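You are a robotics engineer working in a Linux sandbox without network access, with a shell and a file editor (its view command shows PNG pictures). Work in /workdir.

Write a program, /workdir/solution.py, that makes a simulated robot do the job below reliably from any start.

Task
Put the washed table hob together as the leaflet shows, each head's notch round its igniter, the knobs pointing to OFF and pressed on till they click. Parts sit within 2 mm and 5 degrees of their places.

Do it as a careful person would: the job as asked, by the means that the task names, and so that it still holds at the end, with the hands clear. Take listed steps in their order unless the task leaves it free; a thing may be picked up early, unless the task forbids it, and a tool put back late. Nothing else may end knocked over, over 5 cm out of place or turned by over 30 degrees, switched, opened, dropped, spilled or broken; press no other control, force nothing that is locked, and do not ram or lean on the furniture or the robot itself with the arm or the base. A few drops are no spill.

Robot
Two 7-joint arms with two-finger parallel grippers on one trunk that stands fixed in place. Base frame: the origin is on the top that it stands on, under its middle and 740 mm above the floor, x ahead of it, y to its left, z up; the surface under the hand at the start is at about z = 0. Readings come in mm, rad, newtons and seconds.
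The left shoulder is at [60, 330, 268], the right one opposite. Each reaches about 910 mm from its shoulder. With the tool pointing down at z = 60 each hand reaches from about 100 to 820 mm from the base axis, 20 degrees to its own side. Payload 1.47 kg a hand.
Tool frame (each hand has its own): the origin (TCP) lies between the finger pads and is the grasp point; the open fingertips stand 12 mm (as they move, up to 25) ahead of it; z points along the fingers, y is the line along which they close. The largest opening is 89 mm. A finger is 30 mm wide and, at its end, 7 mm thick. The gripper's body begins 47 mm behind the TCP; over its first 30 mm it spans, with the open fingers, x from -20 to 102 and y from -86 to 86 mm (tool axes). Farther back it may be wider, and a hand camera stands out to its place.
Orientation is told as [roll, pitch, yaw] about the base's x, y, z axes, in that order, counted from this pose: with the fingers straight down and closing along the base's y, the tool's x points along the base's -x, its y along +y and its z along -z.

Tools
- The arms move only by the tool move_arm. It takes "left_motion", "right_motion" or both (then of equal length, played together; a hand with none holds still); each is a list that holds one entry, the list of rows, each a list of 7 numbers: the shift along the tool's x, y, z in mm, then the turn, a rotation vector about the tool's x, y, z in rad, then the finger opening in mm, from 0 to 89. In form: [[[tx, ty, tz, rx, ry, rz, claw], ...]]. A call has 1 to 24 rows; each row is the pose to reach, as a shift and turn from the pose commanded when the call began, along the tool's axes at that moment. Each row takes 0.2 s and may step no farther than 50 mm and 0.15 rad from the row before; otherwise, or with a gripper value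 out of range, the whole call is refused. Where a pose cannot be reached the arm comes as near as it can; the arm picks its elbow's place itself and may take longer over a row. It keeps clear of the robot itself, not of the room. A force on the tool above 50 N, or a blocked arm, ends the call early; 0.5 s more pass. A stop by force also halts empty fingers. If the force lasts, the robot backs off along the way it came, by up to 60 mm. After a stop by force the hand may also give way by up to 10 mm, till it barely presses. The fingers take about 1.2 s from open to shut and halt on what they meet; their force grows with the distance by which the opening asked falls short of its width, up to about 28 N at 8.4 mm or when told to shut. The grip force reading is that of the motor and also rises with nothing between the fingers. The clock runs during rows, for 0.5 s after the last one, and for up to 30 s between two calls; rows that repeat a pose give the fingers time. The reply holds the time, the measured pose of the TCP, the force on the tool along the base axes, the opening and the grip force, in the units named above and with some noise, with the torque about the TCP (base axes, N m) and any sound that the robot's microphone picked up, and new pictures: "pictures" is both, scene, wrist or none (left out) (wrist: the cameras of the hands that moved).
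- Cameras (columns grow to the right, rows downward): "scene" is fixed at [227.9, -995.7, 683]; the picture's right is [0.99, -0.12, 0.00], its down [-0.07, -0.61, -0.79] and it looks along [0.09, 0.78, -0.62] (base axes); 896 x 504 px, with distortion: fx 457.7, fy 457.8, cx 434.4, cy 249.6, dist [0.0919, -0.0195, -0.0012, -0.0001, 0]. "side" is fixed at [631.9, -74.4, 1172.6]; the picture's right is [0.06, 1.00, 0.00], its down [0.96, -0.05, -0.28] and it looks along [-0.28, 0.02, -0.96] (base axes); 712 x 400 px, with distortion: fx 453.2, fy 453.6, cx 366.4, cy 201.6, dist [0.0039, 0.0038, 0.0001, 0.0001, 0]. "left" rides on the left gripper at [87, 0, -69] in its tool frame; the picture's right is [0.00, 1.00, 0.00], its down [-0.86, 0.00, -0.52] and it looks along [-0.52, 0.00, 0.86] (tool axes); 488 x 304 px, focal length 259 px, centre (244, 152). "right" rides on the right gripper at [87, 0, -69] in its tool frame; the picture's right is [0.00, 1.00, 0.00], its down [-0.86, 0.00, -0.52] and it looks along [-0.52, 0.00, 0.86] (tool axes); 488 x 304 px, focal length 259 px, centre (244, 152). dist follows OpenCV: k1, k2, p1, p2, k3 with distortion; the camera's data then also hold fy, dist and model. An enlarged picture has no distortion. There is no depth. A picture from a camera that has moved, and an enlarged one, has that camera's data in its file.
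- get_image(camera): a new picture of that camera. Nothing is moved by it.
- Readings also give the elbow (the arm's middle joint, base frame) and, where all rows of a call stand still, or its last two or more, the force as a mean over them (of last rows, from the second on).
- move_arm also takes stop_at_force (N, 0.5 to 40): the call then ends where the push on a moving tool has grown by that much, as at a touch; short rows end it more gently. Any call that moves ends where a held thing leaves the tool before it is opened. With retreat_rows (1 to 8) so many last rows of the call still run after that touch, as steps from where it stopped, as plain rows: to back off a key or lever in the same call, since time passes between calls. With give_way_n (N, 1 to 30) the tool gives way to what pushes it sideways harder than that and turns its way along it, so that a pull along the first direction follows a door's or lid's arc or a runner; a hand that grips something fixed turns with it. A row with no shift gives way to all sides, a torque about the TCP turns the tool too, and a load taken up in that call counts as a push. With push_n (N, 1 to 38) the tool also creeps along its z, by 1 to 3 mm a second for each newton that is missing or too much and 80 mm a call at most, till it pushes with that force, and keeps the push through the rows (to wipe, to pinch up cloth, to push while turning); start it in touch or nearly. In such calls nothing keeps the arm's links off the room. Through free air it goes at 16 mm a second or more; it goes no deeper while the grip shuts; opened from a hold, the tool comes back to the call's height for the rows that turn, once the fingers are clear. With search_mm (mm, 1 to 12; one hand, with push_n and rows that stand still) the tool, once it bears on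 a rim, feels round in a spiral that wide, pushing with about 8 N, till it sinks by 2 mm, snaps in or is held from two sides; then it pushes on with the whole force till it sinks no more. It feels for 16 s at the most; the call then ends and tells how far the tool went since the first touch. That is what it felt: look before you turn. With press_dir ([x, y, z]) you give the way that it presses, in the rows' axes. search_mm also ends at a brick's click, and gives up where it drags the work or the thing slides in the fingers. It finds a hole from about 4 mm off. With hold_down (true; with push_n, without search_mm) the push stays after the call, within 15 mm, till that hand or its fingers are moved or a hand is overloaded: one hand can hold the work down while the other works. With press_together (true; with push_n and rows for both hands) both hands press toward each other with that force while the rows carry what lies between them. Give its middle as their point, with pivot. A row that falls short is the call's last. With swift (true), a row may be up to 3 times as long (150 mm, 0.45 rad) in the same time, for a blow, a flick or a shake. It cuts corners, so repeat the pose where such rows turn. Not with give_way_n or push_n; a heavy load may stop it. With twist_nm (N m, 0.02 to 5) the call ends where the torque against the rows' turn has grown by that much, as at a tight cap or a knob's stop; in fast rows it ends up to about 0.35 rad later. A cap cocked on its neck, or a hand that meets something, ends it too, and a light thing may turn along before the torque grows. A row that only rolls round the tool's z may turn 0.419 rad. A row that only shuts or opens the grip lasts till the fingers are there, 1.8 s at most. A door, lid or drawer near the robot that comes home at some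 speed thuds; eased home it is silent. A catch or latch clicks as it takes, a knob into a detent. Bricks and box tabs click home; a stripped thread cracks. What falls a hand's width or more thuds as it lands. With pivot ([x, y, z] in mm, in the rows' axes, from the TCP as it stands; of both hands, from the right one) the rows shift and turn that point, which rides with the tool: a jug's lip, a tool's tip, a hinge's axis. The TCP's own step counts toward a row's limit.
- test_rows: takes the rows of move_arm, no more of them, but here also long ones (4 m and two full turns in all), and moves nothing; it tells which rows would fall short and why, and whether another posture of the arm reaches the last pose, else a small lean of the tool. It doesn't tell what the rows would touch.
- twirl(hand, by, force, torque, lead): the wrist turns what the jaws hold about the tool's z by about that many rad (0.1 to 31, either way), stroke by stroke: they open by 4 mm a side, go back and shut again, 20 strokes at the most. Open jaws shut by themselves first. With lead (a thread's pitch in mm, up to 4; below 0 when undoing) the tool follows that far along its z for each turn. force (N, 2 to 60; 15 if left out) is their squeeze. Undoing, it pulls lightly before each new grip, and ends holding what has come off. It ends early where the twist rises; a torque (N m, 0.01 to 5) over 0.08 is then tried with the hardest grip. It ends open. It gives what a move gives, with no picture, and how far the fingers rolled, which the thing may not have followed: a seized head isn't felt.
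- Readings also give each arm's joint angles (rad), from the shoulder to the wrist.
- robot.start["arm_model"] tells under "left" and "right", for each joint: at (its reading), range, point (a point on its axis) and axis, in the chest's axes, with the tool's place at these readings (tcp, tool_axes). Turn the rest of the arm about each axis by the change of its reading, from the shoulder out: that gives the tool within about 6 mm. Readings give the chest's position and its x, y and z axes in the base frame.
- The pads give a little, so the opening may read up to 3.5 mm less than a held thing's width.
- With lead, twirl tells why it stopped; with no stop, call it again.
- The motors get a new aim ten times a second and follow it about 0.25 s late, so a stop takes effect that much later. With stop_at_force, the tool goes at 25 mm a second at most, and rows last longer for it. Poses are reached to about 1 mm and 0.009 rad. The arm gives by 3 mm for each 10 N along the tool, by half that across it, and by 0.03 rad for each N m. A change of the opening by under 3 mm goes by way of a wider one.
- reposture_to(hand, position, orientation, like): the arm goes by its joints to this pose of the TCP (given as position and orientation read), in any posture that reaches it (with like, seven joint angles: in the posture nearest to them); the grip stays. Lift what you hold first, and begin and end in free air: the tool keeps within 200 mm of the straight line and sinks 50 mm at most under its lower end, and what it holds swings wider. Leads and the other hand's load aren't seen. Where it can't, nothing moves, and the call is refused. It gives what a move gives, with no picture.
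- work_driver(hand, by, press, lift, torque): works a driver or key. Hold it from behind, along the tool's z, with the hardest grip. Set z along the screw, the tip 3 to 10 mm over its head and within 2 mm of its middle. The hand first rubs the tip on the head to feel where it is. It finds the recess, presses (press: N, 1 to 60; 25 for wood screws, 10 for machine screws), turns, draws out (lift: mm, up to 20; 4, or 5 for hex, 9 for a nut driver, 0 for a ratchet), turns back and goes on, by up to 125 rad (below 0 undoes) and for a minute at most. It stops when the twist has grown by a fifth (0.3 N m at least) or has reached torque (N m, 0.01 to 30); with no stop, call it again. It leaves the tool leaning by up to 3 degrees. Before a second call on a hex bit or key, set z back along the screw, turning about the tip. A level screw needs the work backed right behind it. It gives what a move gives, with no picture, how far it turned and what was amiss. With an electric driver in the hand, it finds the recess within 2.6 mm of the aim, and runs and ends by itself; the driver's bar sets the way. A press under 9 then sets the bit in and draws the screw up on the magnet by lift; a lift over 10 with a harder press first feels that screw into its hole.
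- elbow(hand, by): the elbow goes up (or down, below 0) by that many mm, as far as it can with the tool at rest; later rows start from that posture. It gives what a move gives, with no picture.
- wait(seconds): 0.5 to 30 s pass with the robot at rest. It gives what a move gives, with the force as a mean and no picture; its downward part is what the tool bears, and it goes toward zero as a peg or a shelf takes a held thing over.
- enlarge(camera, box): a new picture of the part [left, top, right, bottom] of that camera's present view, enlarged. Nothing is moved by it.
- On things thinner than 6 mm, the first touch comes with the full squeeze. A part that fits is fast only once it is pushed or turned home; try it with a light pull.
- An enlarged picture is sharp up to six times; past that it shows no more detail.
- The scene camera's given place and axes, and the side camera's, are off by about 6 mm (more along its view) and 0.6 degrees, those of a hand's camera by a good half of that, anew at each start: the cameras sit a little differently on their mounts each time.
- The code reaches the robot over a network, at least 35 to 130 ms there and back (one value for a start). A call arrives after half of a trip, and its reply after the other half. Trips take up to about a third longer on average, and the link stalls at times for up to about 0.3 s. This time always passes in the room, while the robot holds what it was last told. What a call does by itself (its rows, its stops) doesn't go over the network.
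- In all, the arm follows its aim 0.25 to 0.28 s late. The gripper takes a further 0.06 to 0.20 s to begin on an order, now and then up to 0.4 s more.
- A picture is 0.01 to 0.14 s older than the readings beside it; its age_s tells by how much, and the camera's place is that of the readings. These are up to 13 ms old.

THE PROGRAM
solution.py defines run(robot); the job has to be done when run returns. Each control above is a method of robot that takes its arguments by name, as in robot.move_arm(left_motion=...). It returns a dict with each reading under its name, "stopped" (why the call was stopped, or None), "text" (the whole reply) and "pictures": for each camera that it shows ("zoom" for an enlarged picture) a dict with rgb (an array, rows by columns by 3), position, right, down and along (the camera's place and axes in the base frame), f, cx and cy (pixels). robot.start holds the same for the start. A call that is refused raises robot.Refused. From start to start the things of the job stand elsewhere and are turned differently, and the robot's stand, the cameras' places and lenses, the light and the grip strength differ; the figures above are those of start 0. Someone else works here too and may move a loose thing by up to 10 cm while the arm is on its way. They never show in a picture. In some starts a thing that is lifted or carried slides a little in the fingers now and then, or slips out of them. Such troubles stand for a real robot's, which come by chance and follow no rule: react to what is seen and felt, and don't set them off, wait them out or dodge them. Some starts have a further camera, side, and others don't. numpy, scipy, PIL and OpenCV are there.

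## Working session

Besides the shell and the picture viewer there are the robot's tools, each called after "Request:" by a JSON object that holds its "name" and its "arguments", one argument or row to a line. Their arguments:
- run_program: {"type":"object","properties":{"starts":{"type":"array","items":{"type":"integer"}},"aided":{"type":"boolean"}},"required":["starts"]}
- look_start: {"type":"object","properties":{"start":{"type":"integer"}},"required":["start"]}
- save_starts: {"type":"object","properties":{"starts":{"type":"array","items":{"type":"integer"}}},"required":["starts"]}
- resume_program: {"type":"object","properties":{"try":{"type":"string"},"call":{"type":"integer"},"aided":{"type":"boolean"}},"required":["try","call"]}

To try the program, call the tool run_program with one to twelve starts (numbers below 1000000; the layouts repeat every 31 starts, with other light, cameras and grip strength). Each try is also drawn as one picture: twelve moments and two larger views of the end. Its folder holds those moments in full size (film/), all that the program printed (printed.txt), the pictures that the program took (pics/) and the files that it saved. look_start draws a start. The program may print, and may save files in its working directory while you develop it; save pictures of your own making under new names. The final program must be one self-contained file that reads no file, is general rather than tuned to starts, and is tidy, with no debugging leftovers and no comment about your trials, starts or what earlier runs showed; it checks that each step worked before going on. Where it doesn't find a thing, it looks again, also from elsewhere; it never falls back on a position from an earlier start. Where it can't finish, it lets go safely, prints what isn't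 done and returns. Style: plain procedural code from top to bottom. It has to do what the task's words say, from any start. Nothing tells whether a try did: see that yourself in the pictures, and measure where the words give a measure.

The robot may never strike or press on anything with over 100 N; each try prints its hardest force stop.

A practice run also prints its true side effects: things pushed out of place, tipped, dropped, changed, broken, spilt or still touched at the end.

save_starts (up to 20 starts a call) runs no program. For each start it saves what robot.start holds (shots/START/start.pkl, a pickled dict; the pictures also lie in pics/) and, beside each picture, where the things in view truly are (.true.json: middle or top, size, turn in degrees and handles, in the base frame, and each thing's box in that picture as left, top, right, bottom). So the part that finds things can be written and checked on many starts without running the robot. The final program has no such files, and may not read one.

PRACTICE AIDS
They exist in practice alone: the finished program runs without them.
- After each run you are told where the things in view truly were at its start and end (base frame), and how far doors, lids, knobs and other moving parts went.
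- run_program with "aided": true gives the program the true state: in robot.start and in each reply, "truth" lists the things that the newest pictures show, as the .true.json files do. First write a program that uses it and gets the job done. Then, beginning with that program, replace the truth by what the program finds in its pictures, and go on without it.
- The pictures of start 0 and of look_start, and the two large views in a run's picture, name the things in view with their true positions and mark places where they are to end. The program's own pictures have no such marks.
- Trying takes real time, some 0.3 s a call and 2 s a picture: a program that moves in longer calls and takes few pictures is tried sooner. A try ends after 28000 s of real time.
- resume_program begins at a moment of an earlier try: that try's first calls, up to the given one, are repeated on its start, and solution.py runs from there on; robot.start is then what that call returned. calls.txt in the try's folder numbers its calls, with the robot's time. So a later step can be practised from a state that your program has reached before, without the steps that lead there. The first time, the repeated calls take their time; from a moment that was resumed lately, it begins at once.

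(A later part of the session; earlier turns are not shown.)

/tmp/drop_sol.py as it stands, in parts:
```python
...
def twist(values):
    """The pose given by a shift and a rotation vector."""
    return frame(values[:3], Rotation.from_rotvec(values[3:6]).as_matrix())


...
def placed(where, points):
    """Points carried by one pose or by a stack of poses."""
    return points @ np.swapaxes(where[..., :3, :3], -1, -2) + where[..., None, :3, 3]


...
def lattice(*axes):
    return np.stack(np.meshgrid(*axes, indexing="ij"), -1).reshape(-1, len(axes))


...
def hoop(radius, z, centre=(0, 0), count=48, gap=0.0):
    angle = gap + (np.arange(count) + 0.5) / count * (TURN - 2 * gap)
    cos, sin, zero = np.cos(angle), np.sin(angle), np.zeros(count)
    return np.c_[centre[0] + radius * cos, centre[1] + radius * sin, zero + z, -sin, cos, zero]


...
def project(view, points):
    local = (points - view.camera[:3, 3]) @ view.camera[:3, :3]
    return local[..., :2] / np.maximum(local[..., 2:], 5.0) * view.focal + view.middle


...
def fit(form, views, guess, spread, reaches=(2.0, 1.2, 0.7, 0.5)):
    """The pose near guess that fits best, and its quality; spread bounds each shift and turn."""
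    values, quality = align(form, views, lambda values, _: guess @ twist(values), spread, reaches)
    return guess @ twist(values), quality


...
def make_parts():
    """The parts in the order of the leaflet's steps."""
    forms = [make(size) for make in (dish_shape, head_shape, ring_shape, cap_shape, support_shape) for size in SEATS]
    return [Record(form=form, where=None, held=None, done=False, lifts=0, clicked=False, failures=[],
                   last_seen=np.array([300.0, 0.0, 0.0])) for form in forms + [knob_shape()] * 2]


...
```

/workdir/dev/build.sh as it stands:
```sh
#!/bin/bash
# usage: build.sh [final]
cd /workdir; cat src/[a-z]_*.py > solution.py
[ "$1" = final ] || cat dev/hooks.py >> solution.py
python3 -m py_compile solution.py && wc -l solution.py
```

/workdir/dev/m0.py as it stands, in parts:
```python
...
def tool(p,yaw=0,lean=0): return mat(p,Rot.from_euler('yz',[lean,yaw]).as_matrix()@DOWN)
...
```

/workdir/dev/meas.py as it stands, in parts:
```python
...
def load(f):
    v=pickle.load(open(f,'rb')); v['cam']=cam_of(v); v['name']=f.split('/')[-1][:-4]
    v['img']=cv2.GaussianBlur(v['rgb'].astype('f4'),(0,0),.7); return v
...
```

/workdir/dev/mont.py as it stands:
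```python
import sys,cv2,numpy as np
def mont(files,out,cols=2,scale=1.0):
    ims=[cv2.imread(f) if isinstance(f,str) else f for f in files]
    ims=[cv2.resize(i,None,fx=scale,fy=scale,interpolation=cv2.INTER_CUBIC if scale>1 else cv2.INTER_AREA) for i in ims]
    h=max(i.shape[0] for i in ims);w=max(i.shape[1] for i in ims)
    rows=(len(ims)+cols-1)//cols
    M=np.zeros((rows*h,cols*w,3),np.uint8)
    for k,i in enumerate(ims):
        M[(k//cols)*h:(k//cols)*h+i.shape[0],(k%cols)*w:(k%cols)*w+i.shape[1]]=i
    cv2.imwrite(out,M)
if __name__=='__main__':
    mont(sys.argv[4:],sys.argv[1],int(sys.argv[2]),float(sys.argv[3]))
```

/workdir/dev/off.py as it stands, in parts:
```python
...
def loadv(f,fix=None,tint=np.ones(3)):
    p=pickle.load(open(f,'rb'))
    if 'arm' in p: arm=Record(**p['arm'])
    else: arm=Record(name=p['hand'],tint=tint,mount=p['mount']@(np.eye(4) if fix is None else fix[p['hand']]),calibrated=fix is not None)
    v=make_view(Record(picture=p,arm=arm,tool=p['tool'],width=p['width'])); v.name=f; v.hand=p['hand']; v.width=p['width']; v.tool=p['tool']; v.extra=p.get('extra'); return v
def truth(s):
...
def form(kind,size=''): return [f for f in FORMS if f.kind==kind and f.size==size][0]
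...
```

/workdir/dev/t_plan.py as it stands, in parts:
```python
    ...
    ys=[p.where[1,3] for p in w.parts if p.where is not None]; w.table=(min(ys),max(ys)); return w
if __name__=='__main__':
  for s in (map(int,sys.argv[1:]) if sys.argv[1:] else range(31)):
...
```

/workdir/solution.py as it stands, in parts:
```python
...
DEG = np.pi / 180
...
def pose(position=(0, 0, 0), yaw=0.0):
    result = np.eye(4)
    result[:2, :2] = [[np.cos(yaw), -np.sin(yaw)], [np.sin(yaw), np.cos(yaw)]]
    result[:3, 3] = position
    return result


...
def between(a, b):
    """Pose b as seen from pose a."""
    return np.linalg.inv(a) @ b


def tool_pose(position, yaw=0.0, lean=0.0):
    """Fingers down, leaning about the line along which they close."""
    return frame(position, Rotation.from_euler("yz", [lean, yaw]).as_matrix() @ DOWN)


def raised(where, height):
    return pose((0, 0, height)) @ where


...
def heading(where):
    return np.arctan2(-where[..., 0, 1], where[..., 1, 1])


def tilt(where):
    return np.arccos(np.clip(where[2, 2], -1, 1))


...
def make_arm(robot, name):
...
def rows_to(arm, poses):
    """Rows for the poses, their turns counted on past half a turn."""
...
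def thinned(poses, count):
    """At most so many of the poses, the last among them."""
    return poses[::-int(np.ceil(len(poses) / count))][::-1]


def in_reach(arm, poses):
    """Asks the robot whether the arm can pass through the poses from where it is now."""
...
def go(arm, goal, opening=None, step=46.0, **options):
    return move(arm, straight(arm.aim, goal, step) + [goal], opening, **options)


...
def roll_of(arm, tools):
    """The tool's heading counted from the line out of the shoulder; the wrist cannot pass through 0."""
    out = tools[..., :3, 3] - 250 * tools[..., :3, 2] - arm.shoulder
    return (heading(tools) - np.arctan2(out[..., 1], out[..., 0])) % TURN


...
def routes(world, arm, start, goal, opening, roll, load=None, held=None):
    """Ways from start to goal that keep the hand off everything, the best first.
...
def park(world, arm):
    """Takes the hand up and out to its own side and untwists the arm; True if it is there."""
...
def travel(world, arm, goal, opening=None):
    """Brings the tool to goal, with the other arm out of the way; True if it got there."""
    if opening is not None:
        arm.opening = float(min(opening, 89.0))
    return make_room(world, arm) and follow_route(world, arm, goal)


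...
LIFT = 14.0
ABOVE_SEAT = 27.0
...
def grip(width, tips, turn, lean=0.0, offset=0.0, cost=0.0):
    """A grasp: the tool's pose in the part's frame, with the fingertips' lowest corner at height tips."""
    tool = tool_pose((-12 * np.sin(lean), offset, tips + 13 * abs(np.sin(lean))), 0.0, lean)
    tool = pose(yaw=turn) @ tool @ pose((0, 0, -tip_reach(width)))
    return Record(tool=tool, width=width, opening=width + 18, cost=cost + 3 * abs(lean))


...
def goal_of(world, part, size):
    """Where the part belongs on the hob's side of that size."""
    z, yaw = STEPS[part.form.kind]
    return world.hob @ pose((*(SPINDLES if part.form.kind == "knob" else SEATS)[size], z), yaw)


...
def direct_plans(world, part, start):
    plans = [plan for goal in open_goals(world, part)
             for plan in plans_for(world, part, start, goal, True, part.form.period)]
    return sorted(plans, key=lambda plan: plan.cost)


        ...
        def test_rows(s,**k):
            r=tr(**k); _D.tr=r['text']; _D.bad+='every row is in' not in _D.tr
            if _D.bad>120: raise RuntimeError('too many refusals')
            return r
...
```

Request:
{"name": "run_program", "arguments": {
  "starts": [0,2,4,9,11,14,19,24],
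  "aided": true
}}

```text
start 0: the program ran to its end; ended at 658 s after 452 calls; force stops 0; side effects: none; picture: runs/015_start0/film.png
truly, at the start (base frame, mm): table hob body middle [277.0, -73.0, 40.0], turned -2.0 degrees; large spill dish middle [256.0, 232.0, 8.0], turned 64.0 degrees; large burner head middle [220.0, -599.0, 12.0], turned 9.0 degrees; large flame ring middle [327.0, 387.0, 6.0], turned 126.0 degrees; large burner cap middle [524.0, -576.0, 8.0], turned 88.0 degrees; large pan support middle [416.0, -390.0, 28.0], turned -54.0 degrees; small spill dish middle [210.0, -299.0, 8.0], turned 7.0 degrees; small burner head middle [428.0, 359.0, 12.0], turned -54.0 degrees; small flame ring middle [274.0, -444.0, 6.0], turned 66.0 degrees; small burner cap middle [214.0, 364.0, 8.0], turned 88.0 degrees; small pan support middle [442.0, 185.0, 28.0], turned -117.0 degrees; hob knob middle [675.0, 128.0, 14.0], turned -32.0 degrees; hob knob middle [614.0, -528.0, 14.0], turned 142.0 degrees; table hob leaflet middle [657.0, -225.0, 133.0], turned -82.0 degrees
truly, at the end (base frame, mm): table hob body middle [277.0, -73.0, 40.0], turned -2.0 degrees; large spill dish middle [195.0, 84.0, 38.0], turned 33.0 degrees; large burner head middle [253.0, -170.0, 74.0], turned 1.0 degrees; large flame ring middle [308.0, 81.0, 6.0], turned 69.0 degrees; large burner cap middle [344.0, -141.0, 70.0], turned 145.0 degrees; large pan support middle [250.0, -285.0, 28.0], turned -43.0 degrees; small spill dish middle [369.0, -56.0, 70.0], turned -23.0 degrees; small burner head middle [369.0, -57.0, 75.0], turned -2.0 degrees; small flame ring middle [370.0, -57.0, 88.0], turned 139.0 degrees; small burner cap middle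 [303.0, 148.0, 8.0], turned 41.0 degrees; small pan support middle [405.0, 99.0, 46.0], turned -105.0 degrees; hob knob middle [675.0, 127.0, 14.0], turned -32.0 degrees; hob knob middle [345.0, -221.0, 13.0], turned -111.0 degrees
Ldish z38t32; Lhead z74t0; Lring z6t0; Lcap z70t0; Scap z8t0; Lsupport z28t0; Ssupport z46t19; knob z13t125; noroute:knob repost refusals 8

start 2: the program ran to its end; ended at 675 s after 454 calls; force stops 0; side effects: none; picture: runs/015_start2/film.png
truly, at the start (base frame, mm): table hob body middle [340.0, -108.0, 40.0], turned -91.0 degrees; large spill dish middle [189.0, 162.0, 8.0], turned -75.0 degrees; large burner head middle [543.0, -446.0, 12.0], turned -63.0 degrees; large flame ring middle [382.0, 387.0, 6.0], turned -95.0 degrees; large burner cap middle [195.0, -611.0, 8.0], turned -163.0 degrees; large pan support middle [435.0, -607.0, 28.0], turned 169.0 degrees; small spill dish middle [373.0, -367.0, 8.0], turned 89.0 degrees; small burner head middle [322.0, 266.0, 12.0], turned -126.0 degrees; small flame ring middle [217.0, -349.0, 6.0], turned 171.0 degrees; small burner cap middle [187.0, 339.0, 8.0], turned 66.0 degrees; small pan support middle [506.0, 232.0, 28.0], turned 7.0 degrees; hob knob middle [272.0, 404.0, 14.0], turned -175.0 degrees; hob knob middle [534.0, -349.0, 14.0], turned 173.0 degrees; table hob leaflet middle [625.0, -75.0, 133.0], turned -91.0 degrees
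truly, at the end (base frame, mm): table hob body middle [340.0, -108.0, 40.0], turned -91.0 degrees; large spill dish middle [297.0, 122.0, 36.0], turned -45.0 degrees; large burner head middle [393.0, -74.0, 74.0], turned -141.0 degrees; large flame ring middle [384.0, 117.0, 6.0], turned 141.0 degrees; large burner cap middle [292.0, -396.0, 8.0], turned -119.0 degrees; large pan support middle [439.0, -479.0, 28.0], turned -173.0 degrees; small spill dish middle [357.0, -200.0, 70.0], turned 119.0 degrees; small burner head middle [358.0, -200.0, 75.0], turned -89.0 degrees; small flame ring middle [358.0, -200.0, 88.0], turned -103.0 degrees; small burner cap middle [214.0, 109.0, 8.0], turned 41.0 degrees; small pan support middle [506.0, 232.0, 28.0], turned 7.0 degrees; hob knob middle [144.0, 89.0, 13.0], turned -61.0 degrees; hob knob middle [344.0, -304.0, 14.0], turned -177.0 degrees
Ldish z39t33; Lhead z74t0; Lring z6t180; Lcap z8t0; Scap z8t0; Lsupport z28t0; knob z14t0; knob z13t125; repost repost press:Sring Sring:2picks noroute:Ssupport repost refusals 7

start 4: the program ran to its end; ended at 496 s after 331 calls; force stops 0; side effects: none; picture: runs/015_start4/film.png
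truly, at the start (base frame, mm): table hob body middle [297.0, -127.0, 40.0], turned -4.0 degrees; large spill dish middle [195.0, 103.0, 8.0], turned -106.0 degrees; large burner head middle [251.0, -496.0, 12.0], turned -20.0 degrees; large flame ring middle [167.0, 299.0, 6.0], turned -161.0 degrees; large burner cap middle [597.0, -463.0, 8.0], turned -16.0 degrees; large pan support middle [458.0, -430.0, 28.0], turned -93.0 degrees; small spill dish middle [237.0, -362.0, 8.0], turned -173.0 degrees; small burner head middle [538.0, 139.0, 12.0], turned 156.0 degrees; small flame ring middle [395.0, -593.0, 6.0], turned -24.0 degrees; small burner cap middle [497.0, 306.0, 8.0], turned 131.0 degrees; small pan support middle [378.0, 114.0, 28.0], turned -139.0 degrees; hob knob middle [306.0, 360.0, 14.0], turned -78.0 degrees; hob knob middle [488.0, -597.0, 14.0], turned -36.0 degrees; table hob leaflet middle [679.0, -150.0, 133.0], turned -90.0 degrees
truly, at the end (base frame, mm): table hob body middle [297.0, -127.0, 40.0], turned -4.0 degrees; large spill dish middle [214.0, -102.0, 70.0], turned -124.0 degrees; large burner head middle [214.0, -103.0, 75.0], turned -4.0 degrees; large flame ring middle [214.0, -103.0, 88.0], turned -165.0 degrees; large burner cap middle [214.0, -103.0, 96.0], turned 61.0 degrees; large pan support middle [260.0, -341.0, 28.0], turned -56.0 degrees; small spill dish middle [391.0, -114.0, 70.0], turned -176.0 degrees; small burner head middle [391.0, -114.0, 75.0], turned -4.0 degrees; small flame ring middle [390.0, -114.0, 88.0], turned 44.0 degrees; small burner cap middle [445.0, 5.0, 8.0], turned 172.0 degrees; small pan support middle [358.0, 56.0, 28.0], turned -145.0 degrees; hob knob middle [375.0, 293.0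, 14.0], turned -64.0 degrees; hob knob middle [488.0, -597.0, 14.0], turned -36.0 degrees
Lsupport z28t0; Ssupport z28t0; Traceback (most recent call last):
  File "solution.py", line 1528, in run
    try: _run(R())
         ~~~~^^^^^
  File "solution.py", line 1561, in _exp
    take_readings(arm,robot.move_arm(**{arm.name+'_motion':[rows]})); arm.aim=arm.tool; arm.opening=89.0
                      ~~~~~~~~~~~~~~^^^^^^^^^^^^^^^^^^^^^^^^^^^^^^^
           ~~~~~~~~~~~~^^
Refused: row 1 steps farther than a row can; nothing moved

noroute: SLIP:Scap search:Scap Scap:1picks:FAILED SLIP:knob refusals 3

start 9: the program ran to its end; ended at 583 s after 399 calls; force stops 0; side effects: none; picture: runs/015_start9/film.png
truly, at the start (base frame, mm): table hob body middle [269.0, -77.0, 40.0], turned -179.0 degrees; large spill dish middle [288.0, 194.0, 8.0], turned -56.0 degrees; large burner head middle [176.0, -543.0, 12.0], turned 43.0 degrees; large flame ring middle [300.0, 421.0, 6.0], turned -22.0 degrees; large burner cap middle [404.0, -587.0, 8.0], turned 69.0 degrees; large pan support middle [476.0, -392.0, 28.0], turned -65.0 degrees; small spill dish middle [280.0, -318.0, 8.0], turned -100.0 degrees; small burner head middle [530.0, 63.0, 12.0], turned -12.0 degrees; small flame ring middle [136.0, -430.0, 6.0], turned -144.0 degrees; small burner cap middle [50.0, 220.0, 8.0], turned -149.0 degrees; small pan support middle [483.0, 184.0, 28.0], turned -114.0 degrees; hob knob middle [456.0, 409.0, 14.0], turned 45.0 degrees; hob knob middle [609.0, -545.0, 14.0], turned 82.0 degrees; table hob leaflet middle [687.0, -86.0, 133.0], turned -89.0 degrees
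truly, at the end (base frame, mm): table hob body middle [269.0, -77.0, 40.0], turned -179.0 degrees; large spill dish middle [355.0, -95.0, 70.0], turned -84.0 degrees; large burner head middle [354.0, -95.0, 75.0], turned -179.0 degrees; large flame ring middle [355.0, -94.0, 88.0], turned -97.0 degrees; large burner cap middle [354.0, -95.0, 96.0], turned 145.0 degrees; large pan support middle [375.0, -292.0, 28.0], turned -38.0 degrees; small spill dish middle [177.0, -96.0, 70.0], turned -40.0 degrees; small burner head middle [177.0, -98.0, 75.0], turned -179.0 degrees; small flame ring middle [71.0, -387.0, 6.0], turned -150.0 degrees; small burner cap middle [107.0, 188.0, 8.0], turned -158.0 degrees; small pan support middle [275.0, 124.0, 28.0], turned -102.0 degrees; hob knob middle [286.0, 99.0, 13.0], turned 2.0 degrees; hob knob middle [466.0, 99.0, 14.0], turned 161.0 degrees
Scap z8t0; Lsupport z28t0; Ssupport z28t0; knob z13t125; knob z14t0; repost repost repost repost refusals 1

start 11: the program ran to its end; ended at 555 s after 373 calls; force stops 0; side effects: none; picture: runs/015_start11/film.png
truly, at the start (base frame, mm): table hob body middle [354.0, 225.0, 40.0], turned 10.0 degrees; large spill dish middle [134.0, 497.0, 8.0], turned 117.0 degrees; large burner head middle [303.0, -307.0, 12.0], turned 159.0 degrees; large flame ring middle [305.0, 468.0, 6.0], turned -78.0 degrees; large burner cap middle [585.0, -294.0, 8.0], turned -174.0 degrees; large pan support middle [442.0, -145.0, 28.0], turned -68.0 degrees; small spill dish middle [204.0, -71.0, 8.0], turned -41.0 degrees; small burner head middle [564.0, 620.0, 12.0], turned 150.0 degrees; small flame ring middle [300.0, -219.0, 6.0], turned 108.0 degrees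; small burner cap middle [316.0, 541.0, 8.0], turned -92.0 degrees; small pan support middle [472.0, 467.0, 28.0], turned 99.0 degrees; hob knob middle [633.0, 413.0, 14.0], turned 175.0 degrees; hob knob middle [356.0, 29.0, 14.0], turned -109.0 degrees; table hob leaflet middle [662.0, 81.0, 133.0], turned -90.0 degrees
truly, at the end (base frame, mm): table hob body middle [354.0, 225.0, 40.0], turned 10.0 degrees; large spill dish middle [266.0, 229.0, 70.0], turned -8.0 degrees; large burner head middle [266.0, -73.0, 12.0], turned -58.0 degrees; large flame ring middle [259.0, 514.0, 6.0], turned -81.0 degrees; large burner cap middle [538.0, -100.0, 8.0], turned -90.0 degrees; large pan support middle [363.0, 37.0, 58.0], turned -22.0 degrees; small spill dish middle [440.0, 259.0, 70.0], turned 13.0 degrees; small burner head middle [441.0, 261.0, 75.0], turned 10.0 degrees; small flame ring middle [420.0, 177.0, 68.0], turned 142.0 degrees; small burner cap middle [363.0, 446.0, 8.0], turned -111.0 degrees; small pan support middle [466.0, 376.0, 62.0], turned 103.0 degrees; hob knob middle [527.0, 346.0, 13.0], turned 2.0 degrees; hob knob middle [356.0, 29.0, 14.0], turned -109.0 degrees
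Lhead z12t180; Sring z68t0; Lcap z8t180; Scap z8t0; Lsupport z59t31; Ssupport z62t45; knob z13t125; repost refusals 0

start 14: the program ran to its end; ended at 760 s after 537 calls; force stops 0; side effects: none; picture: runs/015_start14/film.png
truly, at the start (base frame, mm): table hob body middle [344.0, -150.0, 40.0], turned -90.0 degrees; large spill dish middle [123.0, 121.0, 8.0], turned 75.0 degrees; large burner head middle [111.0, -557.0, 12.0], turned -47.0 degrees; large flame ring middle [631.0, 155.0, 6.0], turned -146.0 degrees; large burner cap middle [452.0, -396.0, 8.0], turned -75.0 degrees; large pan support middle [495.0, -591.0, 28.0], turned -170.0 degrees; small spill dish middle [292.0, -453.0, 8.0], turned -104.0 degrees; small burner head middle [450.0, 278.0, 12.0], turned -33.0 degrees; small flame ring middle [160.0, -402.0, 6.0], turned 86.0 degrees; small burner cap middle [358.0, 341.0, 8.0], turned -52.0 degrees; small pan support middle [424.0, 146.0, 28.0], turned 110.0 degrees; hob knob middle [242.0, 100.0, 14.0], turned -172.0 degrees; hob knob middle [371.0, -675.0, 14.0], turned -107.0 degrees
truly, at the end (base frame, mm): table hob body middle [344.0, -151.0, 40.0], turned -90.0 degrees; large spill dish middle [144.0, 123.0, 8.0], turned 72.0 degrees; large burner head middle [127.0, -578.0, 12.0], turned -44.0 degrees; large flame ring middle [550.0, 105.0, 6.0], turned -158.0 degrees; large burner cap middle [511.0, -201.0, 8.0], turned -35.0 degrees; large pan support middle [501.0, -397.0, 28.0], turned -145.0 degrees; small spill dish middle [363.0, -242.0, 70.0], turned -60.0 degrees; small burner head middle [364.0, -242.0, 75.0], turned -90.0 degrees; small flame ring middle [363.0, -242.0, 88.0],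 turned 146.0 degrees; small burner cap middle [363.0, -241.0, 96.0], turned -112.0 degrees; small pan support middle [443.0, 110.0, 28.0], turned 104.0 degrees; hob knob middle [280.0, 82.0, 17.0], turned 135.0 degrees; hob knob middle [267.0, -316.0, 76.0], turned -92.0 degrees
Ldish z8t0; Lring z6t0; Lcap z8t0; Lsupport z28t0; Ssupport z28t0; knob z17t92; knob z76t0; noroute:Shead noroute:Shead noroute:Shead noroute:Shead noroute:Shead repost Shead:6picks repost repost Sring:2picks repost refusals 17

start 19: the program ran to its end; ended at 697 s after 453 calls; force stops 0; side effects: none; picture: runs/015_start19/film.png
truly, at the start (base frame, mm): table hob body middle [344.0, 50.0, 40.0], turned -90.0 degrees; large spill dish middle [228.0, 490.0, 8.0], turned 76.0 degrees; large burner head middle [168.0, -253.0, 12.0], turned 143.0 degrees; large flame ring middle [113.0, 232.0, 6.0], turned 14.0 degrees; large burner cap middle [336.0, -399.0, 8.0], turned -163.0 degrees; large pan support middle [466.0, -226.0, 28.0], turned -68.0 degrees; small spill dish middle [289.0, -240.0, 8.0], turned -103.0 degrees; small burner head middle [627.0, 279.0, 12.0], turned -158.0 degrees; small flame ring middle [173.0, -337.0, 6.0], turned 160.0 degrees; small burner cap middle [349.0, 500.0, 8.0], turned 124.0 degrees; small pan support middle [393.0, 335.0, 28.0], turned -107.0 degrees; hob knob middle [555.0, 357.0, 14.0], turned 157.0 degrees; hob knob middle [571.0, -392.0, 14.0], turned -139.0 degrees; table hob leaflet middle [691.0, -26.0, 133.0], turned -90.0 degrees
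truly, at the end (base frame, mm): table hob body middle [344.0, 50.0, 40.0], turned -90.0 degrees; large spill dish middle [363.0, 135.0, 70.0], turned 2.0 degrees; large burner head middle [364.0, 135.0, 75.0], turned -90.0 degrees; large flame ring middle [363.0, 135.0, 88.0], turned 58.0 degrees; large burner cap middle [332.0, -78.0, 85.0], turned -120.0 degrees; large pan support middle [455.0, -93.0, 65.0], turned -36.0 degrees; small spill dish middle [363.0, -42.0, 70.0], turned -87.0 degrees; small burner head middle [363.0, -42.0, 75.0], turned -90.0 degrees; small flame ring middle [244.0, -206.0, 6.0], turned -170.0 degrees; small burner cap middle [547.0, -13.0, 8.0], turned 63.0 degrees; small pan support middle [476.0, 67.0, 65.0], turned -142.0 degrees; hob knob middle [331.0, 218.0, 76.0], turned 44.0 degrees; hob knob middle [272.0, -157.0, 13.0], turned 98.0 degrees
Sring z6t0; Lcap z85t0; Scap z8t180; Lsupport z65t39; Ssupport z65t63; knob z76t0; knob z13t125; repost SLIP:Shead search:Shead Shead:2picks refusals 1

start 24: the program ran to its end; ended at 593 s after 419 calls; force stops 0; side effects: none; picture: runs/015_start24/film.png
truly, at the start (base frame, mm): table hob body middle [334.0, 166.0, 40.0], turned -179.0 degrees; large spill dish middle [217.0, 423.0, 8.0], turned 74.0 degrees; large burner head middle [313.0, -329.0, 12.0], turned 134.0 degrees; large flame ring middle [77.0, 560.0, 6.0], turned 86.0 degrees; large burner cap middle [531.0, -353.0, 8.0], turned -67.0 degrees; large pan support middle [450.0, -143.0, 28.0], turned -67.0 degrees; small spill dish middle [274.0, -50.0, 8.0], turned 17.0 degrees; small burner head middle [188.0, 550.0, 12.0], turned 32.0 degrees; small flame ring middle [230.0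, -290.0, 6.0], turned 116.0 degrees; small burner cap middle [413.0, 633.0, 8.0], turned -47.0 degrees; small pan support middle [416.0, 408.0, 28.0], turned 105.0 degrees; hob knob middle [536.0, 557.0, 14.0], turned 12.0 degrees; hob knob middle [318.0, -237.0, 14.0], turned -46.0 degrees; table hob leaflet middle [642.0, 221.0, 133.0], turned -93.0 degrees
truly, at the end (base frame, mm): table hob body middle [334.0, 166.0, 40.0], turned -179.0 degrees; large spill dish middle [419.0, 149.0, 70.0], turned -14.0 degrees; large burner head middle [477.0, 46.0, 28.0], turned 33.0 degrees; large flame ring middle [189.0, 522.0, 6.0], turned 44.0 degrees; large burner cap middle [510.0, -46.0, 8.0], turned -25.0 degrees; large pan support middle [382.0, -33.0, 28.0], turned -37.0 degrees; small spill dish middle [243.0, 145.0, 70.0], turned 33.0 degrees; small burner head middle [243.0, 145.0, 75.0], turned 180.0 degrees; small flame ring middle [242.0, 146.0, 88.0], turned 102.0 degrees; small burner cap middle [414.0, 585.0, 8.0], turned -50.0 degrees; small pan support middle [316.0, 367.0, 28.0], turned 84.0 degrees; hob knob middle [385.0, 325.0, 14.0], turned -173.0 degrees; hob knob middle [264.0, -28.0, 14.0], turned -91.0 degrees
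Lhead z76t15; Lring z6t0; Lcap z8t0; Scap z8t0; Lsupport z28t0; Ssupport z28t0; knob z14t0; knob z14t0; repost SLIP:Lring SLIP:Scap refusals 0
```

```bash
cd /workdir; cat > dev/lg.sh <<'E'
#!/bin/bash
# lg.sh run_start part
awk -v a="$2" '/^ *[0-9.]+ == /{p=($3==a)} p' /workdir/runs/$1/log.txt | sed "${3:-s/ j \[[^]]*\]//}; s/ vs guess//" | cut -c1-${4:-150}
E
chmod +x dev/lg.sh; dev/lg.sh 015_start14 Shead 's/x/x/' 260 | sed -n 3,12p; dev/lg.sh 015_start4 Scap; cd dev; cat > cases.py <<'E'
from off import *
import os
def cases(pat='../runs/015*/case*.pk'):
    for f in sorted(glob.glob(pat)):
        c=Record(**pickle.load(open(f,'rb'))); c.dir=os.path.dirname(f); c.form=make_parts()[c.index].form
        c.name=c.dir.split('start')[-1]+':'+c.form.size[:1].upper()+c.form.kind; c.c=np.array(c.truth['centre']); c.tilt=c.truth['tilt']
        yield c
if __name__=='__main__':
    ims=[]
    for c in cases():
        if c.tilt>3 and c.close:
            v=loadv(c.dir+'/'+c.close[0]); im=np.clip(v.colour*1.2,0,255).astype('u1')[:,92:396,::-1].copy(); cv2.putText(im,f'{c.name} t{c.tilt} z{c.c[2]:.0f}',(2,14),0,.5,(0,255,255)); ims.append(im)
    mont(ims,'../view/a.png',6,0.8)
E
python3 cases.py
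```

```text
 230.3   standing s045.pkl q0.79 (449.7,277.2,0.0 y-123.9 t0.0) [0.8 -0.3 0.0 |0.0 -0.0 -0.9]
 239.9   pick True w 44.7 j [1.8, -1.4, -1.5, 2.4, -1.4, 1.4, -0.6]
 242.3    ! left (450.4,276.5,46.1 y86.3 t0.3) w 44.7 F [-0.6  0.  -0.8] None {'left hand out of reach, approached as far as the arm can': 'row 1'}
 242.3   elbow False [1.8, -1.4, -1.5, 2.4, -1.4, 1.4, -0.6] [2.2, -0.2, -2.1, 2.5, -0.3, 0.5, -1.2]
 242.3    no route left (449.7,277.2,46.9 y86.1 t0.0) (362.9,-242.1,122.9 y30.0 t0.0) left hand would fall short: row 10, 11, 12, 13 (row 10: joint 1 at its end (1 is at the shoulder); short by 43.0 mm and 0.052 rad; another posture of the arm re
 248.2   lowered short 0.1 xy err [-0.4 -1.1] F [ 0.7 -0.6 -0.4] w 44.7 j [2.3, -0.3, -2.2, 2.5, -0.5, 0.5, -1.2]
 251.8   standing s046.pkl q0.78 (448.9,276.5,0.0 y-123.8 t0.0) [-0.1 -0.6 0.0 |0.0 0.0 0.1]
 251.8  plan left j [2.1, 0.2, -2.0, 2.5, 0.2, 0.7, -1.7] final cost1.8 w45 (449.9,278.1,34.8 y56.2 t10.0) roll58-> (364.9,-242.1,97.8 y-0.0 t10.0) roll59
 254.5   standing s047.pkl q0.76 (448.8,276.5,0.0 y-123.7 t0.0) [-0.0 -0.1 0.0 |0.0 -0.0 0.2]
 263.3   pick True w 44.8 j [2.2, -0.3, -2.2, 2.5, -0.1, 0.6, -2.0]
 322.4 == Scap (496.8,307.1,0.0 y0.0 t0.0)
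 330.0  plan left final cost0.5 w45 (496.8,307.1,29.9 y-180.0 t0.0) roll183-> (390.3,-114.4,117.9 y131.2 t0.0) roll185
 337.2   standing s056.pkl q0.97 (497.4,305.7,0.0 y-0.0 t0.0) [0.5 -1.4 0.0 |0.0 0.0 -0.0]
 345.6   pick True w 44.9
 349.4    ! left (413.5,-42.6,137.4 y138.4 t0.5) w 8.5 F [-1.  -2.  -0.6] stopped in row 16 (left hand): the held thing left the tool; the commanded p
 368.5   look_for True near [414. -41. 107.] (444.1,5.9,-0.0 y-0.0 t0.0)
 368.5  plan None
 368.5  plan None
 368.5  plan None
 368.5  plan None
 368.5  plan None
 368.5  plan None
 368.5  plan None
```

View /workdir/view/a.png

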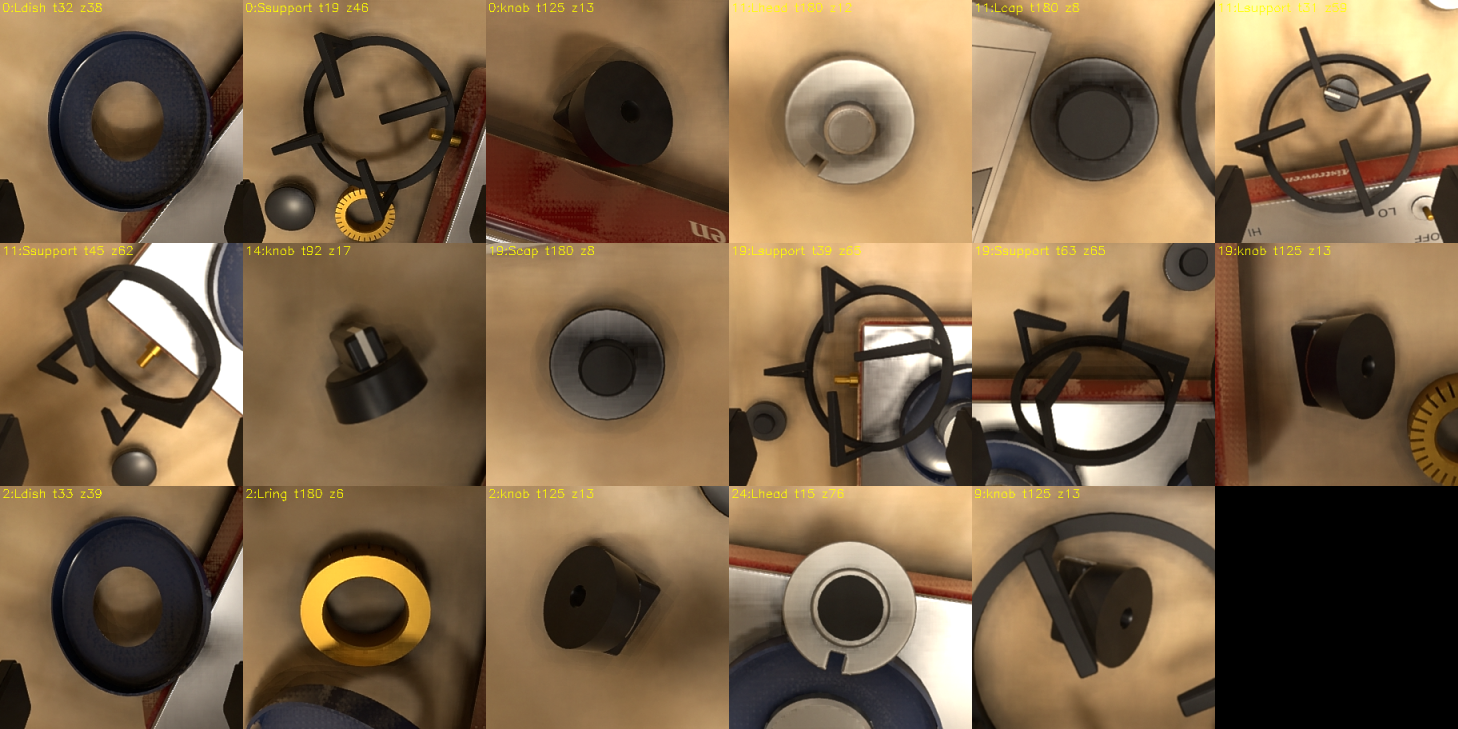

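```bash
cd /workdir; grep -n -E " (229|230|231)\.[0-9]" runs/015_start14/calls.txt | cut -c1-120; head -3 runs/015_start14/calls.txt | cut -c1-150; grep -n "survey\|plan left" runs/015_start14/log.txt | head -3 | cut -c1-330
```

```text
157:157 230.3 s move_arm
158:158 230.4 s enlarge
1 0.1 s test_rows
2 3.5 s move_arm
3 3.7 s test_rows
4: 100.1 survey True hob (333.0,-150.1,0.0 y-90.0 t0.0) leaflet (676.0,-192.0,0.0 y0.0 t0.0) Ldish(122,121) Sdish(292,-452) Lhead(112,-557) Shead(450,278) Lring(631,155) Sring(160,-403) Lcap(452,-394) Scap(358,341) Lsupport(494,-589) Ssupport(422,146) knob(242,99) knob(370,-674)
6: 118.5  plan left j [0.1, -1.2, -0.7, 2.1, -0.8, 2.1, 1.0] final cost1.3 w4 (179.1,136.1,28.7 y105.0 t0.0) roll163-> (404.9,-23.2,90.7 y135.0 t0.0) roll181
22: 222.6  plan left j [0.1, -1.3, -0.7, 2.1, -0.8, 2.1, 1.0] final cost2.2 w45 (450.4,277.8,32.9 y87.0 t0.0) roll95-> (362.9,-242.1,95.9 y30.0 t0.0) roll92
```

```bash
cd /workdir; dev/build.sh final; cat >> solution.py <<'E'
import pickle
def run(robot):
    pics=robot.start['pictures']
    for n in('left','right'): pics[n]=robot.get_image(camera=n)['pictures'][n]
    robot.start.update({k:v for k,v in robot.wait(seconds=0.5).items() if k!='pictures'})
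    world=Record(arms=[make_arm(robot,'left'),make_arm(robot,'right')],parts=make_parts(),hob=pose((333,-150.1,0),-90*DEG),leaflet=pose((676,-192,0)),empty=[],table=(-674,341))
    for p,xy in zip(world.parts,[(144,123),None,(127,-578),(450,277),(631,155),(160,-403),(452,-394),(358,341),(494,-589),(422,146),(242,99),(370,-674)]):
        p.where=pose((*xy,0)) if xy else goal_of(world,p,'small')
    arm=world.arms[0]; part=world.parts[3]; part.where=pose((449.7,277.2,0),-123.9*DEG); world.arms[1].parked=True; arm.opening=63.
    plan=[p for p in direct_plans(world,part,part.where) if p.arm is arm and abs(heading(between(part.where@p.grip.tool,arm.aim)))<.1][0]
    grasp,release=part.where@plan.grip.tool,plan.goal@plan.grip.tool
    print(arm.joints)
    for second in routes(world,arm,raised(grasp,LIFT),raised(release,ABOVE_SEAT),45,roll_of(arm,grasp),part,np.linalg.inv(plan.grip.tool)):
        for n in (3,6,11,22): print(len(second),n,in_reach(arm,[grasp,*thinned(second,n),release]),end='; ')
        print()
    print(robot.test_rows(left_motion=[rows_to(arm,[grasp,*thinned(second,22),release])])['text'][:400])
    # the hand's shape, and how low it can go at a lean
    park(world,arm); arm=world.arms[1]; arm.parked=False; world.parts[2].where=pose((127,-578,0))
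    print(travel(world,arm,tool_pose((250,-620,260),np.pi),50))
    r=robot.enlarge(camera='scene',box=[330,0,570,180]); pickle.dump((r['pictures']['zoom'],arm.tool),open('side.pk','wb'))
    for lean in (-36,-28,60,75,85,95):
        T=tool_pose((130,-730,170),90*DEG+(lean>0)*10*DEG,lean*DEG) if lean>0 else tool_pose((250,-560,170),150*DEG,lean*DEG)
        T=tool_pose((330,-520,190),180*DEG,lean*DEG) if lean>0 else tool_pose((260,-520,150),180*DEG,lean*DEG)
        if lean>0: T=tool_pose((250,-760,190),90*DEG,lean*DEG)
        ok=travel(world,arm,T,50)
        if ok: go(arm,raised(T,100-T[2,3]))
        if ok: go(arm,raised(T,-T[2,3]),step=5,stop_at_force=4)
        print(lean,ok,arm.tool[:3,3].round(1),round((np.pi-tilt(arm.tool))/DEG),np.round(arm.joints,1),str(arm.stopped)[:60],arm.force)
        if ok:
            robot.enlarge(camera='scene',box=[280,200,600,440]); go(arm,raised(arm.aim,120))
E
```

```text
1435 solution.py
```

Request:
{"name": "resume_program", "arguments": {
  "try": "015_start14",
  "call": 158
}}

```text
start 14: the program ran to its end; ended at 294 s after 58 calls; force stops 0; side effects: none; picture: runs/016_start14/film.png
truly, at the start (base frame, mm): table hob body middle [344.0, -150.0, 40.0], turned -90.0 degrees; large spill dish middle [123.0, 121.0, 8.0], turned 75.0 degrees; large burner head middle [111.0, -557.0, 12.0], turned -47.0 degrees; large flame ring middle [631.0, 155.0, 6.0], turned -146.0 degrees; large burner cap middle [452.0, -396.0, 8.0], turned -75.0 degrees; large pan support middle [495.0, -591.0, 28.0], turned -170.0 degrees; small spill dish middle [292.0, -453.0, 8.0], turned -104.0 degrees; small burner head middle [450.0, 278.0, 12.0], turned -33.0 degrees; small flame ring middle [160.0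, -402.0, 6.0], turned 86.0 degrees; small burner cap middle [358.0, 341.0, 8.0], turned -52.0 degrees; small pan support middle [424.0, 146.0, 28.0], turned 110.0 degrees; hob knob middle [242.0, 100.0, 14.0], turned -172.0 degrees; hob knob middle [371.0, -675.0, 14.0], turned -107.0 degrees
truly, at the end (base frame, mm): table hob body middle [344.0, -151.0, 40.0], turned -90.0 degrees; large spill dish middle [144.0, 123.0, 8.0], turned 72.0 degrees; large burner head middle [127.0, -578.0, 12.0], turned -44.0 degrees; large flame ring middle [631.0, 155.0, 6.0], turned -146.0 degrees; large burner cap middle [452.0, -396.0, 8.0], turned -75.0 degrees; large pan support middle [495.0, -591.0, 28.0], turned -170.0 degrees; small spill dish middle [364.0, -242.0, 70.0], turned -60.0 degrees; small burner head middle [450.0, 278.0, 12.0], turned -33.0 degrees; small flame ring middle [160.0, -402.0, 6.0], turned 86.0 degrees; small burner cap middle [358.0, 341.0, 8.0], turned -52.0 degrees; small pan support middle [424.0, 146.0, 28.0], turned 110.0 degrees; hob knob middle [242.0, 100.0, 14.0], turned -172.0 degrees; hob knob middle [371.0, -675.0, 14.0], turned -107.0 degrees
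[1.77, -1.332, -1.367, 2.377, -1.267, 1.538, -0.592]
26 3 True; 26 6 True; 26 11 True; 26 22 True; 
26 3 True; 26 6 True; 26 11 True; 26 22 True; 
26 3 True; 26 6 True; 26 11 True; 26 22 True; 
every row is in reach
True
-36 True [ 261.9 -521.4   27.5] 36 [-1.1  0.3  0.6  2.5 -0.5  1.1 -0.1] stopped in row 16 (right hand): the force on the tool change [ 0.  -0.3  0.4]
-28 True [ 258.3 -519.6   27.4] 28 [-1.1  0.1  0.5  2.6 -0.4  0.9 -0.2] stopped in row 17 (right hand): the force on the tool change [ 0.3 -1.5  2.2]
60 True [ 251.7 -759.1   24.5] 60 [-3.  -1.2  2.2  2.7  0.3 -0.8  1.1] stopped in row 17 (right hand): the force on the tool change [ 0.  -0.3  1.2]
75 True [ 249.7 -759.    31.8] 75 [-2.8 -1.5  2.3  2.6  0.7 -0.8  1.2] stopped in row 15 (right hand): the force on the tool change [ 0.   0.  -0.2]
85 True [ 247.7 -762.2   66.3] 85 [-2.7 -1.7  2.3  2.6  0.9 -0.7  1.2] stopped in row 11 (right hand): the arm was blocked (hand on [-0.1 -0.4 -0.7]
95 True [ 249.  -761.1  118.1] 95 [-2.6 -1.7  2.3  2.6  1.2 -0.7  1.1] stopped in row 4 (right hand): the arm was blocked (forearm  [-0.4  0.3 -0.2]
```

```bash
cd /workdir/dev; cat > t_und.py <<'E'
from cases import *
def prof(v,P,z,rs):
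    out=[]
    for r in rs:
        px=project(v,placed(P,hoop(r,z,count=120)[:,:3])).astype(np.float32)[None]
        out.append(np.log(cv2.remap(v.smooth,px,None,cv2.INTER_LINEAR)[0].mean(1)+20))
    d=np.abs(np.gradient(np.array(out),axis=0)); d=np.percentile(d,40,axis=1)
    return [(round(float(rs[i]),1),round(float(d[i]*100),1)) for i in range(1,len(rs)-1) if d[i]>d[i-1] and d[i]>=d[i+1] and d[i]>0.003]
for c in cases():
    if c.tilt==180:
        V=[loadv(c.dir+'/'+f) for f in c.close]; F=c.form
        P=pose(c.c+(0,0,F.height/2))@twist([0,0,0,np.pi,0,0]); P[2,3]=F.height
        P,q=fit(F,V,P,(2,2,.01,1e-4,1e-4,.01))
        print(c.name,round(q,2))
        for z in (0,1,{'head':8.5,'cap':6,'ring':12}[F.kind]): print('  z',z,prof(V[0],P,z,np.arange(2,F.radius+2,.2)))
# nipple: rectify close shots at several heights
ims=[]
for c in cases():
    if c.name in('11:Ssupport','19:Lsupport','0:Ssupport'):
        for f in c.close:
            v=loadv(c.dir+'/'+f); g=lattice(np.arange(175,95,-.4),np.arange(60,160,.4))[:,::-1]
            px=project(v,placed(c.hob,np.c_[g,np.full(len(g),32)])).reshape(200,250,2).astype('f4'); ims.append(np.clip(cv2.remap(v.colour,px,None,1),0,255).astype('u1')[:,:,::-1].copy())
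mont(ims,'../view/a.png',6,1)
E
python3 t_und.py
```

```text
11:Lhead 0.64
  z 0 [(7.4, 0.6), (8.4, 2.2), (9.4, 1.8), (10.6, 7.6), (12.6, 1.2), (14.0, 1.0), (14.6, 0.9), (16.2, 1.5), (16.6, 1.5), (18.0, 1.2), (20.4, 0.5), (22.0, 0.4), (23.2, 0.5), (24.2, 0.6), (24.6, 0.7), (25.2, 0.6), (25.8, 0.5), (26.4, 0.6), (26.8, 0.6), (27.2, 0.7), (27.6, 0.7), (28.2, 0.8), (29.0, 0.7)]
  z 1 [(7.0, 0.4), (7.6, 0.6), (8.6, 2.2), (9.4, 2.1), (10.6, 8.9), (12.0, 1.3), (13.0, 0.8), (13.8, 0.9), (14.6, 0.8), (16.4, 1.5), (16.8, 1.5), (18.2, 1.3), (20.2, 0.5), (20.6, 0.4), (21.8, 0.3), (24.0, 0.5), (25.0, 0.8), (27.0, 0.7), (27.6, 0.7), (28.4, 0.7), (29.2, 0.8)]
  z 8.5 [(7.2, 0.4), (7.6, 0.4), (8.4, 0.7), (9.6, 1.2), (10.8, 2.0), (11.6, 1.2), (12.4, 1.0), (13.0, 1.2), (13.6, 1.3), (14.2, 1.0), (14.8, 1.1), (17.8, 1.3), (19.2, 0.9), (21.0, 0.6), (22.4, 0.4), (24.0, 0.4), (24.4, 0.3), (26.2, 1.4), (27.4, 9.5), (29.2, 0.5)]
11:Lcap 0.72
  z 0 [(15.0, 6.7), (16.4, 2.1), (18.0, 0.8), (19.0, 0.4), (19.6, 0.5), (20.6, 0.3), (21.8, 0.3), (22.8, 0.5), (25.6, 2.5), (26.4, 2.2), (27.8, 0.9), (28.2, 0.9), (28.8, 0.9)]
  z 1 [(15.0, 6.8), (15.6, 1.9), (16.2, 3.2), (17.4, 1.0), (19.0, 0.4), (20.0, 0.5), (21.8, 0.3), (22.2, 0.3), (22.6, 0.3), (24.8, 1.5), (26.0, 3.0), (26.6, 3.6), (27.8, 1.0), (29.0, 0.9)]
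  z 6 [(14.8, 0.4), (16.6, 3.8), (17.8, 2.3), (19.0, 0.9), (22.0, 0.4), (24.6, 0.4), (26.0, 3.7), (27.6, 11.2), (29.0, 0.5)]
19:Scap 0.74
  z 0 [(9.8, 7.5), (11.2, 1.7), (12.8, 0.4), (13.8, 0.4), (14.4, 0.4), (14.8, 0.4), (18.2, 0.7), (19.0, 1.2), (20.2, 2.0), (21.0, 0.9), (21.6, 0.8), (22.0, 0.8), (22.6, 0.7), (23.0, 0.7), (24.0, 0.5)]
  z 1 [(9.4, 5.9), (10.0, 4.4), (10.8, 3.8), (13.2, 0.3), (13.6, 0.4), (14.2, 0.4), (14.8, 0.4), (15.4, 0.3), (16.0, 0.3), (19.2, 0.9), (20.4, 2.4), (21.6, 1.0), (22.0, 0.8), (22.4, 0.8)]
  z 6 [(4.2, 0.3), (9.2, 0.4), (10.4, 1.9), (11.2, 6.1), (13.8, 0.5), (15.4, 0.4), (15.8, 0.4), (16.8, 0.3), (17.6, 0.3), (18.0, 0.4), (22.0, 15.0), (23.8, 0.6)]
2:Lring 0.81
  z 0 [(2.6, 0.4), (3.8, 0.7), (4.8, 0.6), (6.0, 0.7), (7.4, 0.4), (8.4, 0.5), (9.2, 0.6), (10.6, 0.6), (11.8, 0.7), (13.0, 0.7), (13.4, 0.7), (14.2, 0.7), (14.8, 0.7), (17.0, 3.2), (18.0, 25.3), (27.2, 16.0)]
  z 1 [(2.6, 0.6), (3.6, 0.4), (4.2, 0.5), (4.6, 0.5), (5.4, 0.5), (6.4, 0.5), (7.6, 0.4), (8.8, 0.6), (9.8, 0.5), (11.6, 0.6), (12.4, 0.6), (12.8, 0.7), (13.4, 0.7), (14.2, 0.7), (14.6, 0.7), (15.4, 0.7), (15.8, 0.6), (17.2, 7.1), (17.8, 7.9), (18.6, 1.3), (27.2, 6.4)]
  z 12 [(2.2, 0.3), (3.8, 0.3), (5.2, 0.3), (5.8, 0.3), (6.4, 0.4), (6.8, 0.4), (7.2, 0.4), (8.6, 0.4), (9.2, 0.3), (11.0, 0.4), (11.4, 0.4), (12.4, 0.5), (13.6, 0.8), (14.0, 0.8), (14.6, 0.9), (15.2, 1.3), (15.6, 0.9), (16.0, 1.0), (17.0, 0.3), (20.4, 0.4), (22.2, 0.7), (22.8, 0.5), (23.2, 0.4), (23.8, 0.4), (24.4, 0.5), (25.2, 0.8), (25.6, 0.7), (26.8, 0.9), (27.2, 1.1), (28.4, 0.8)]
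```

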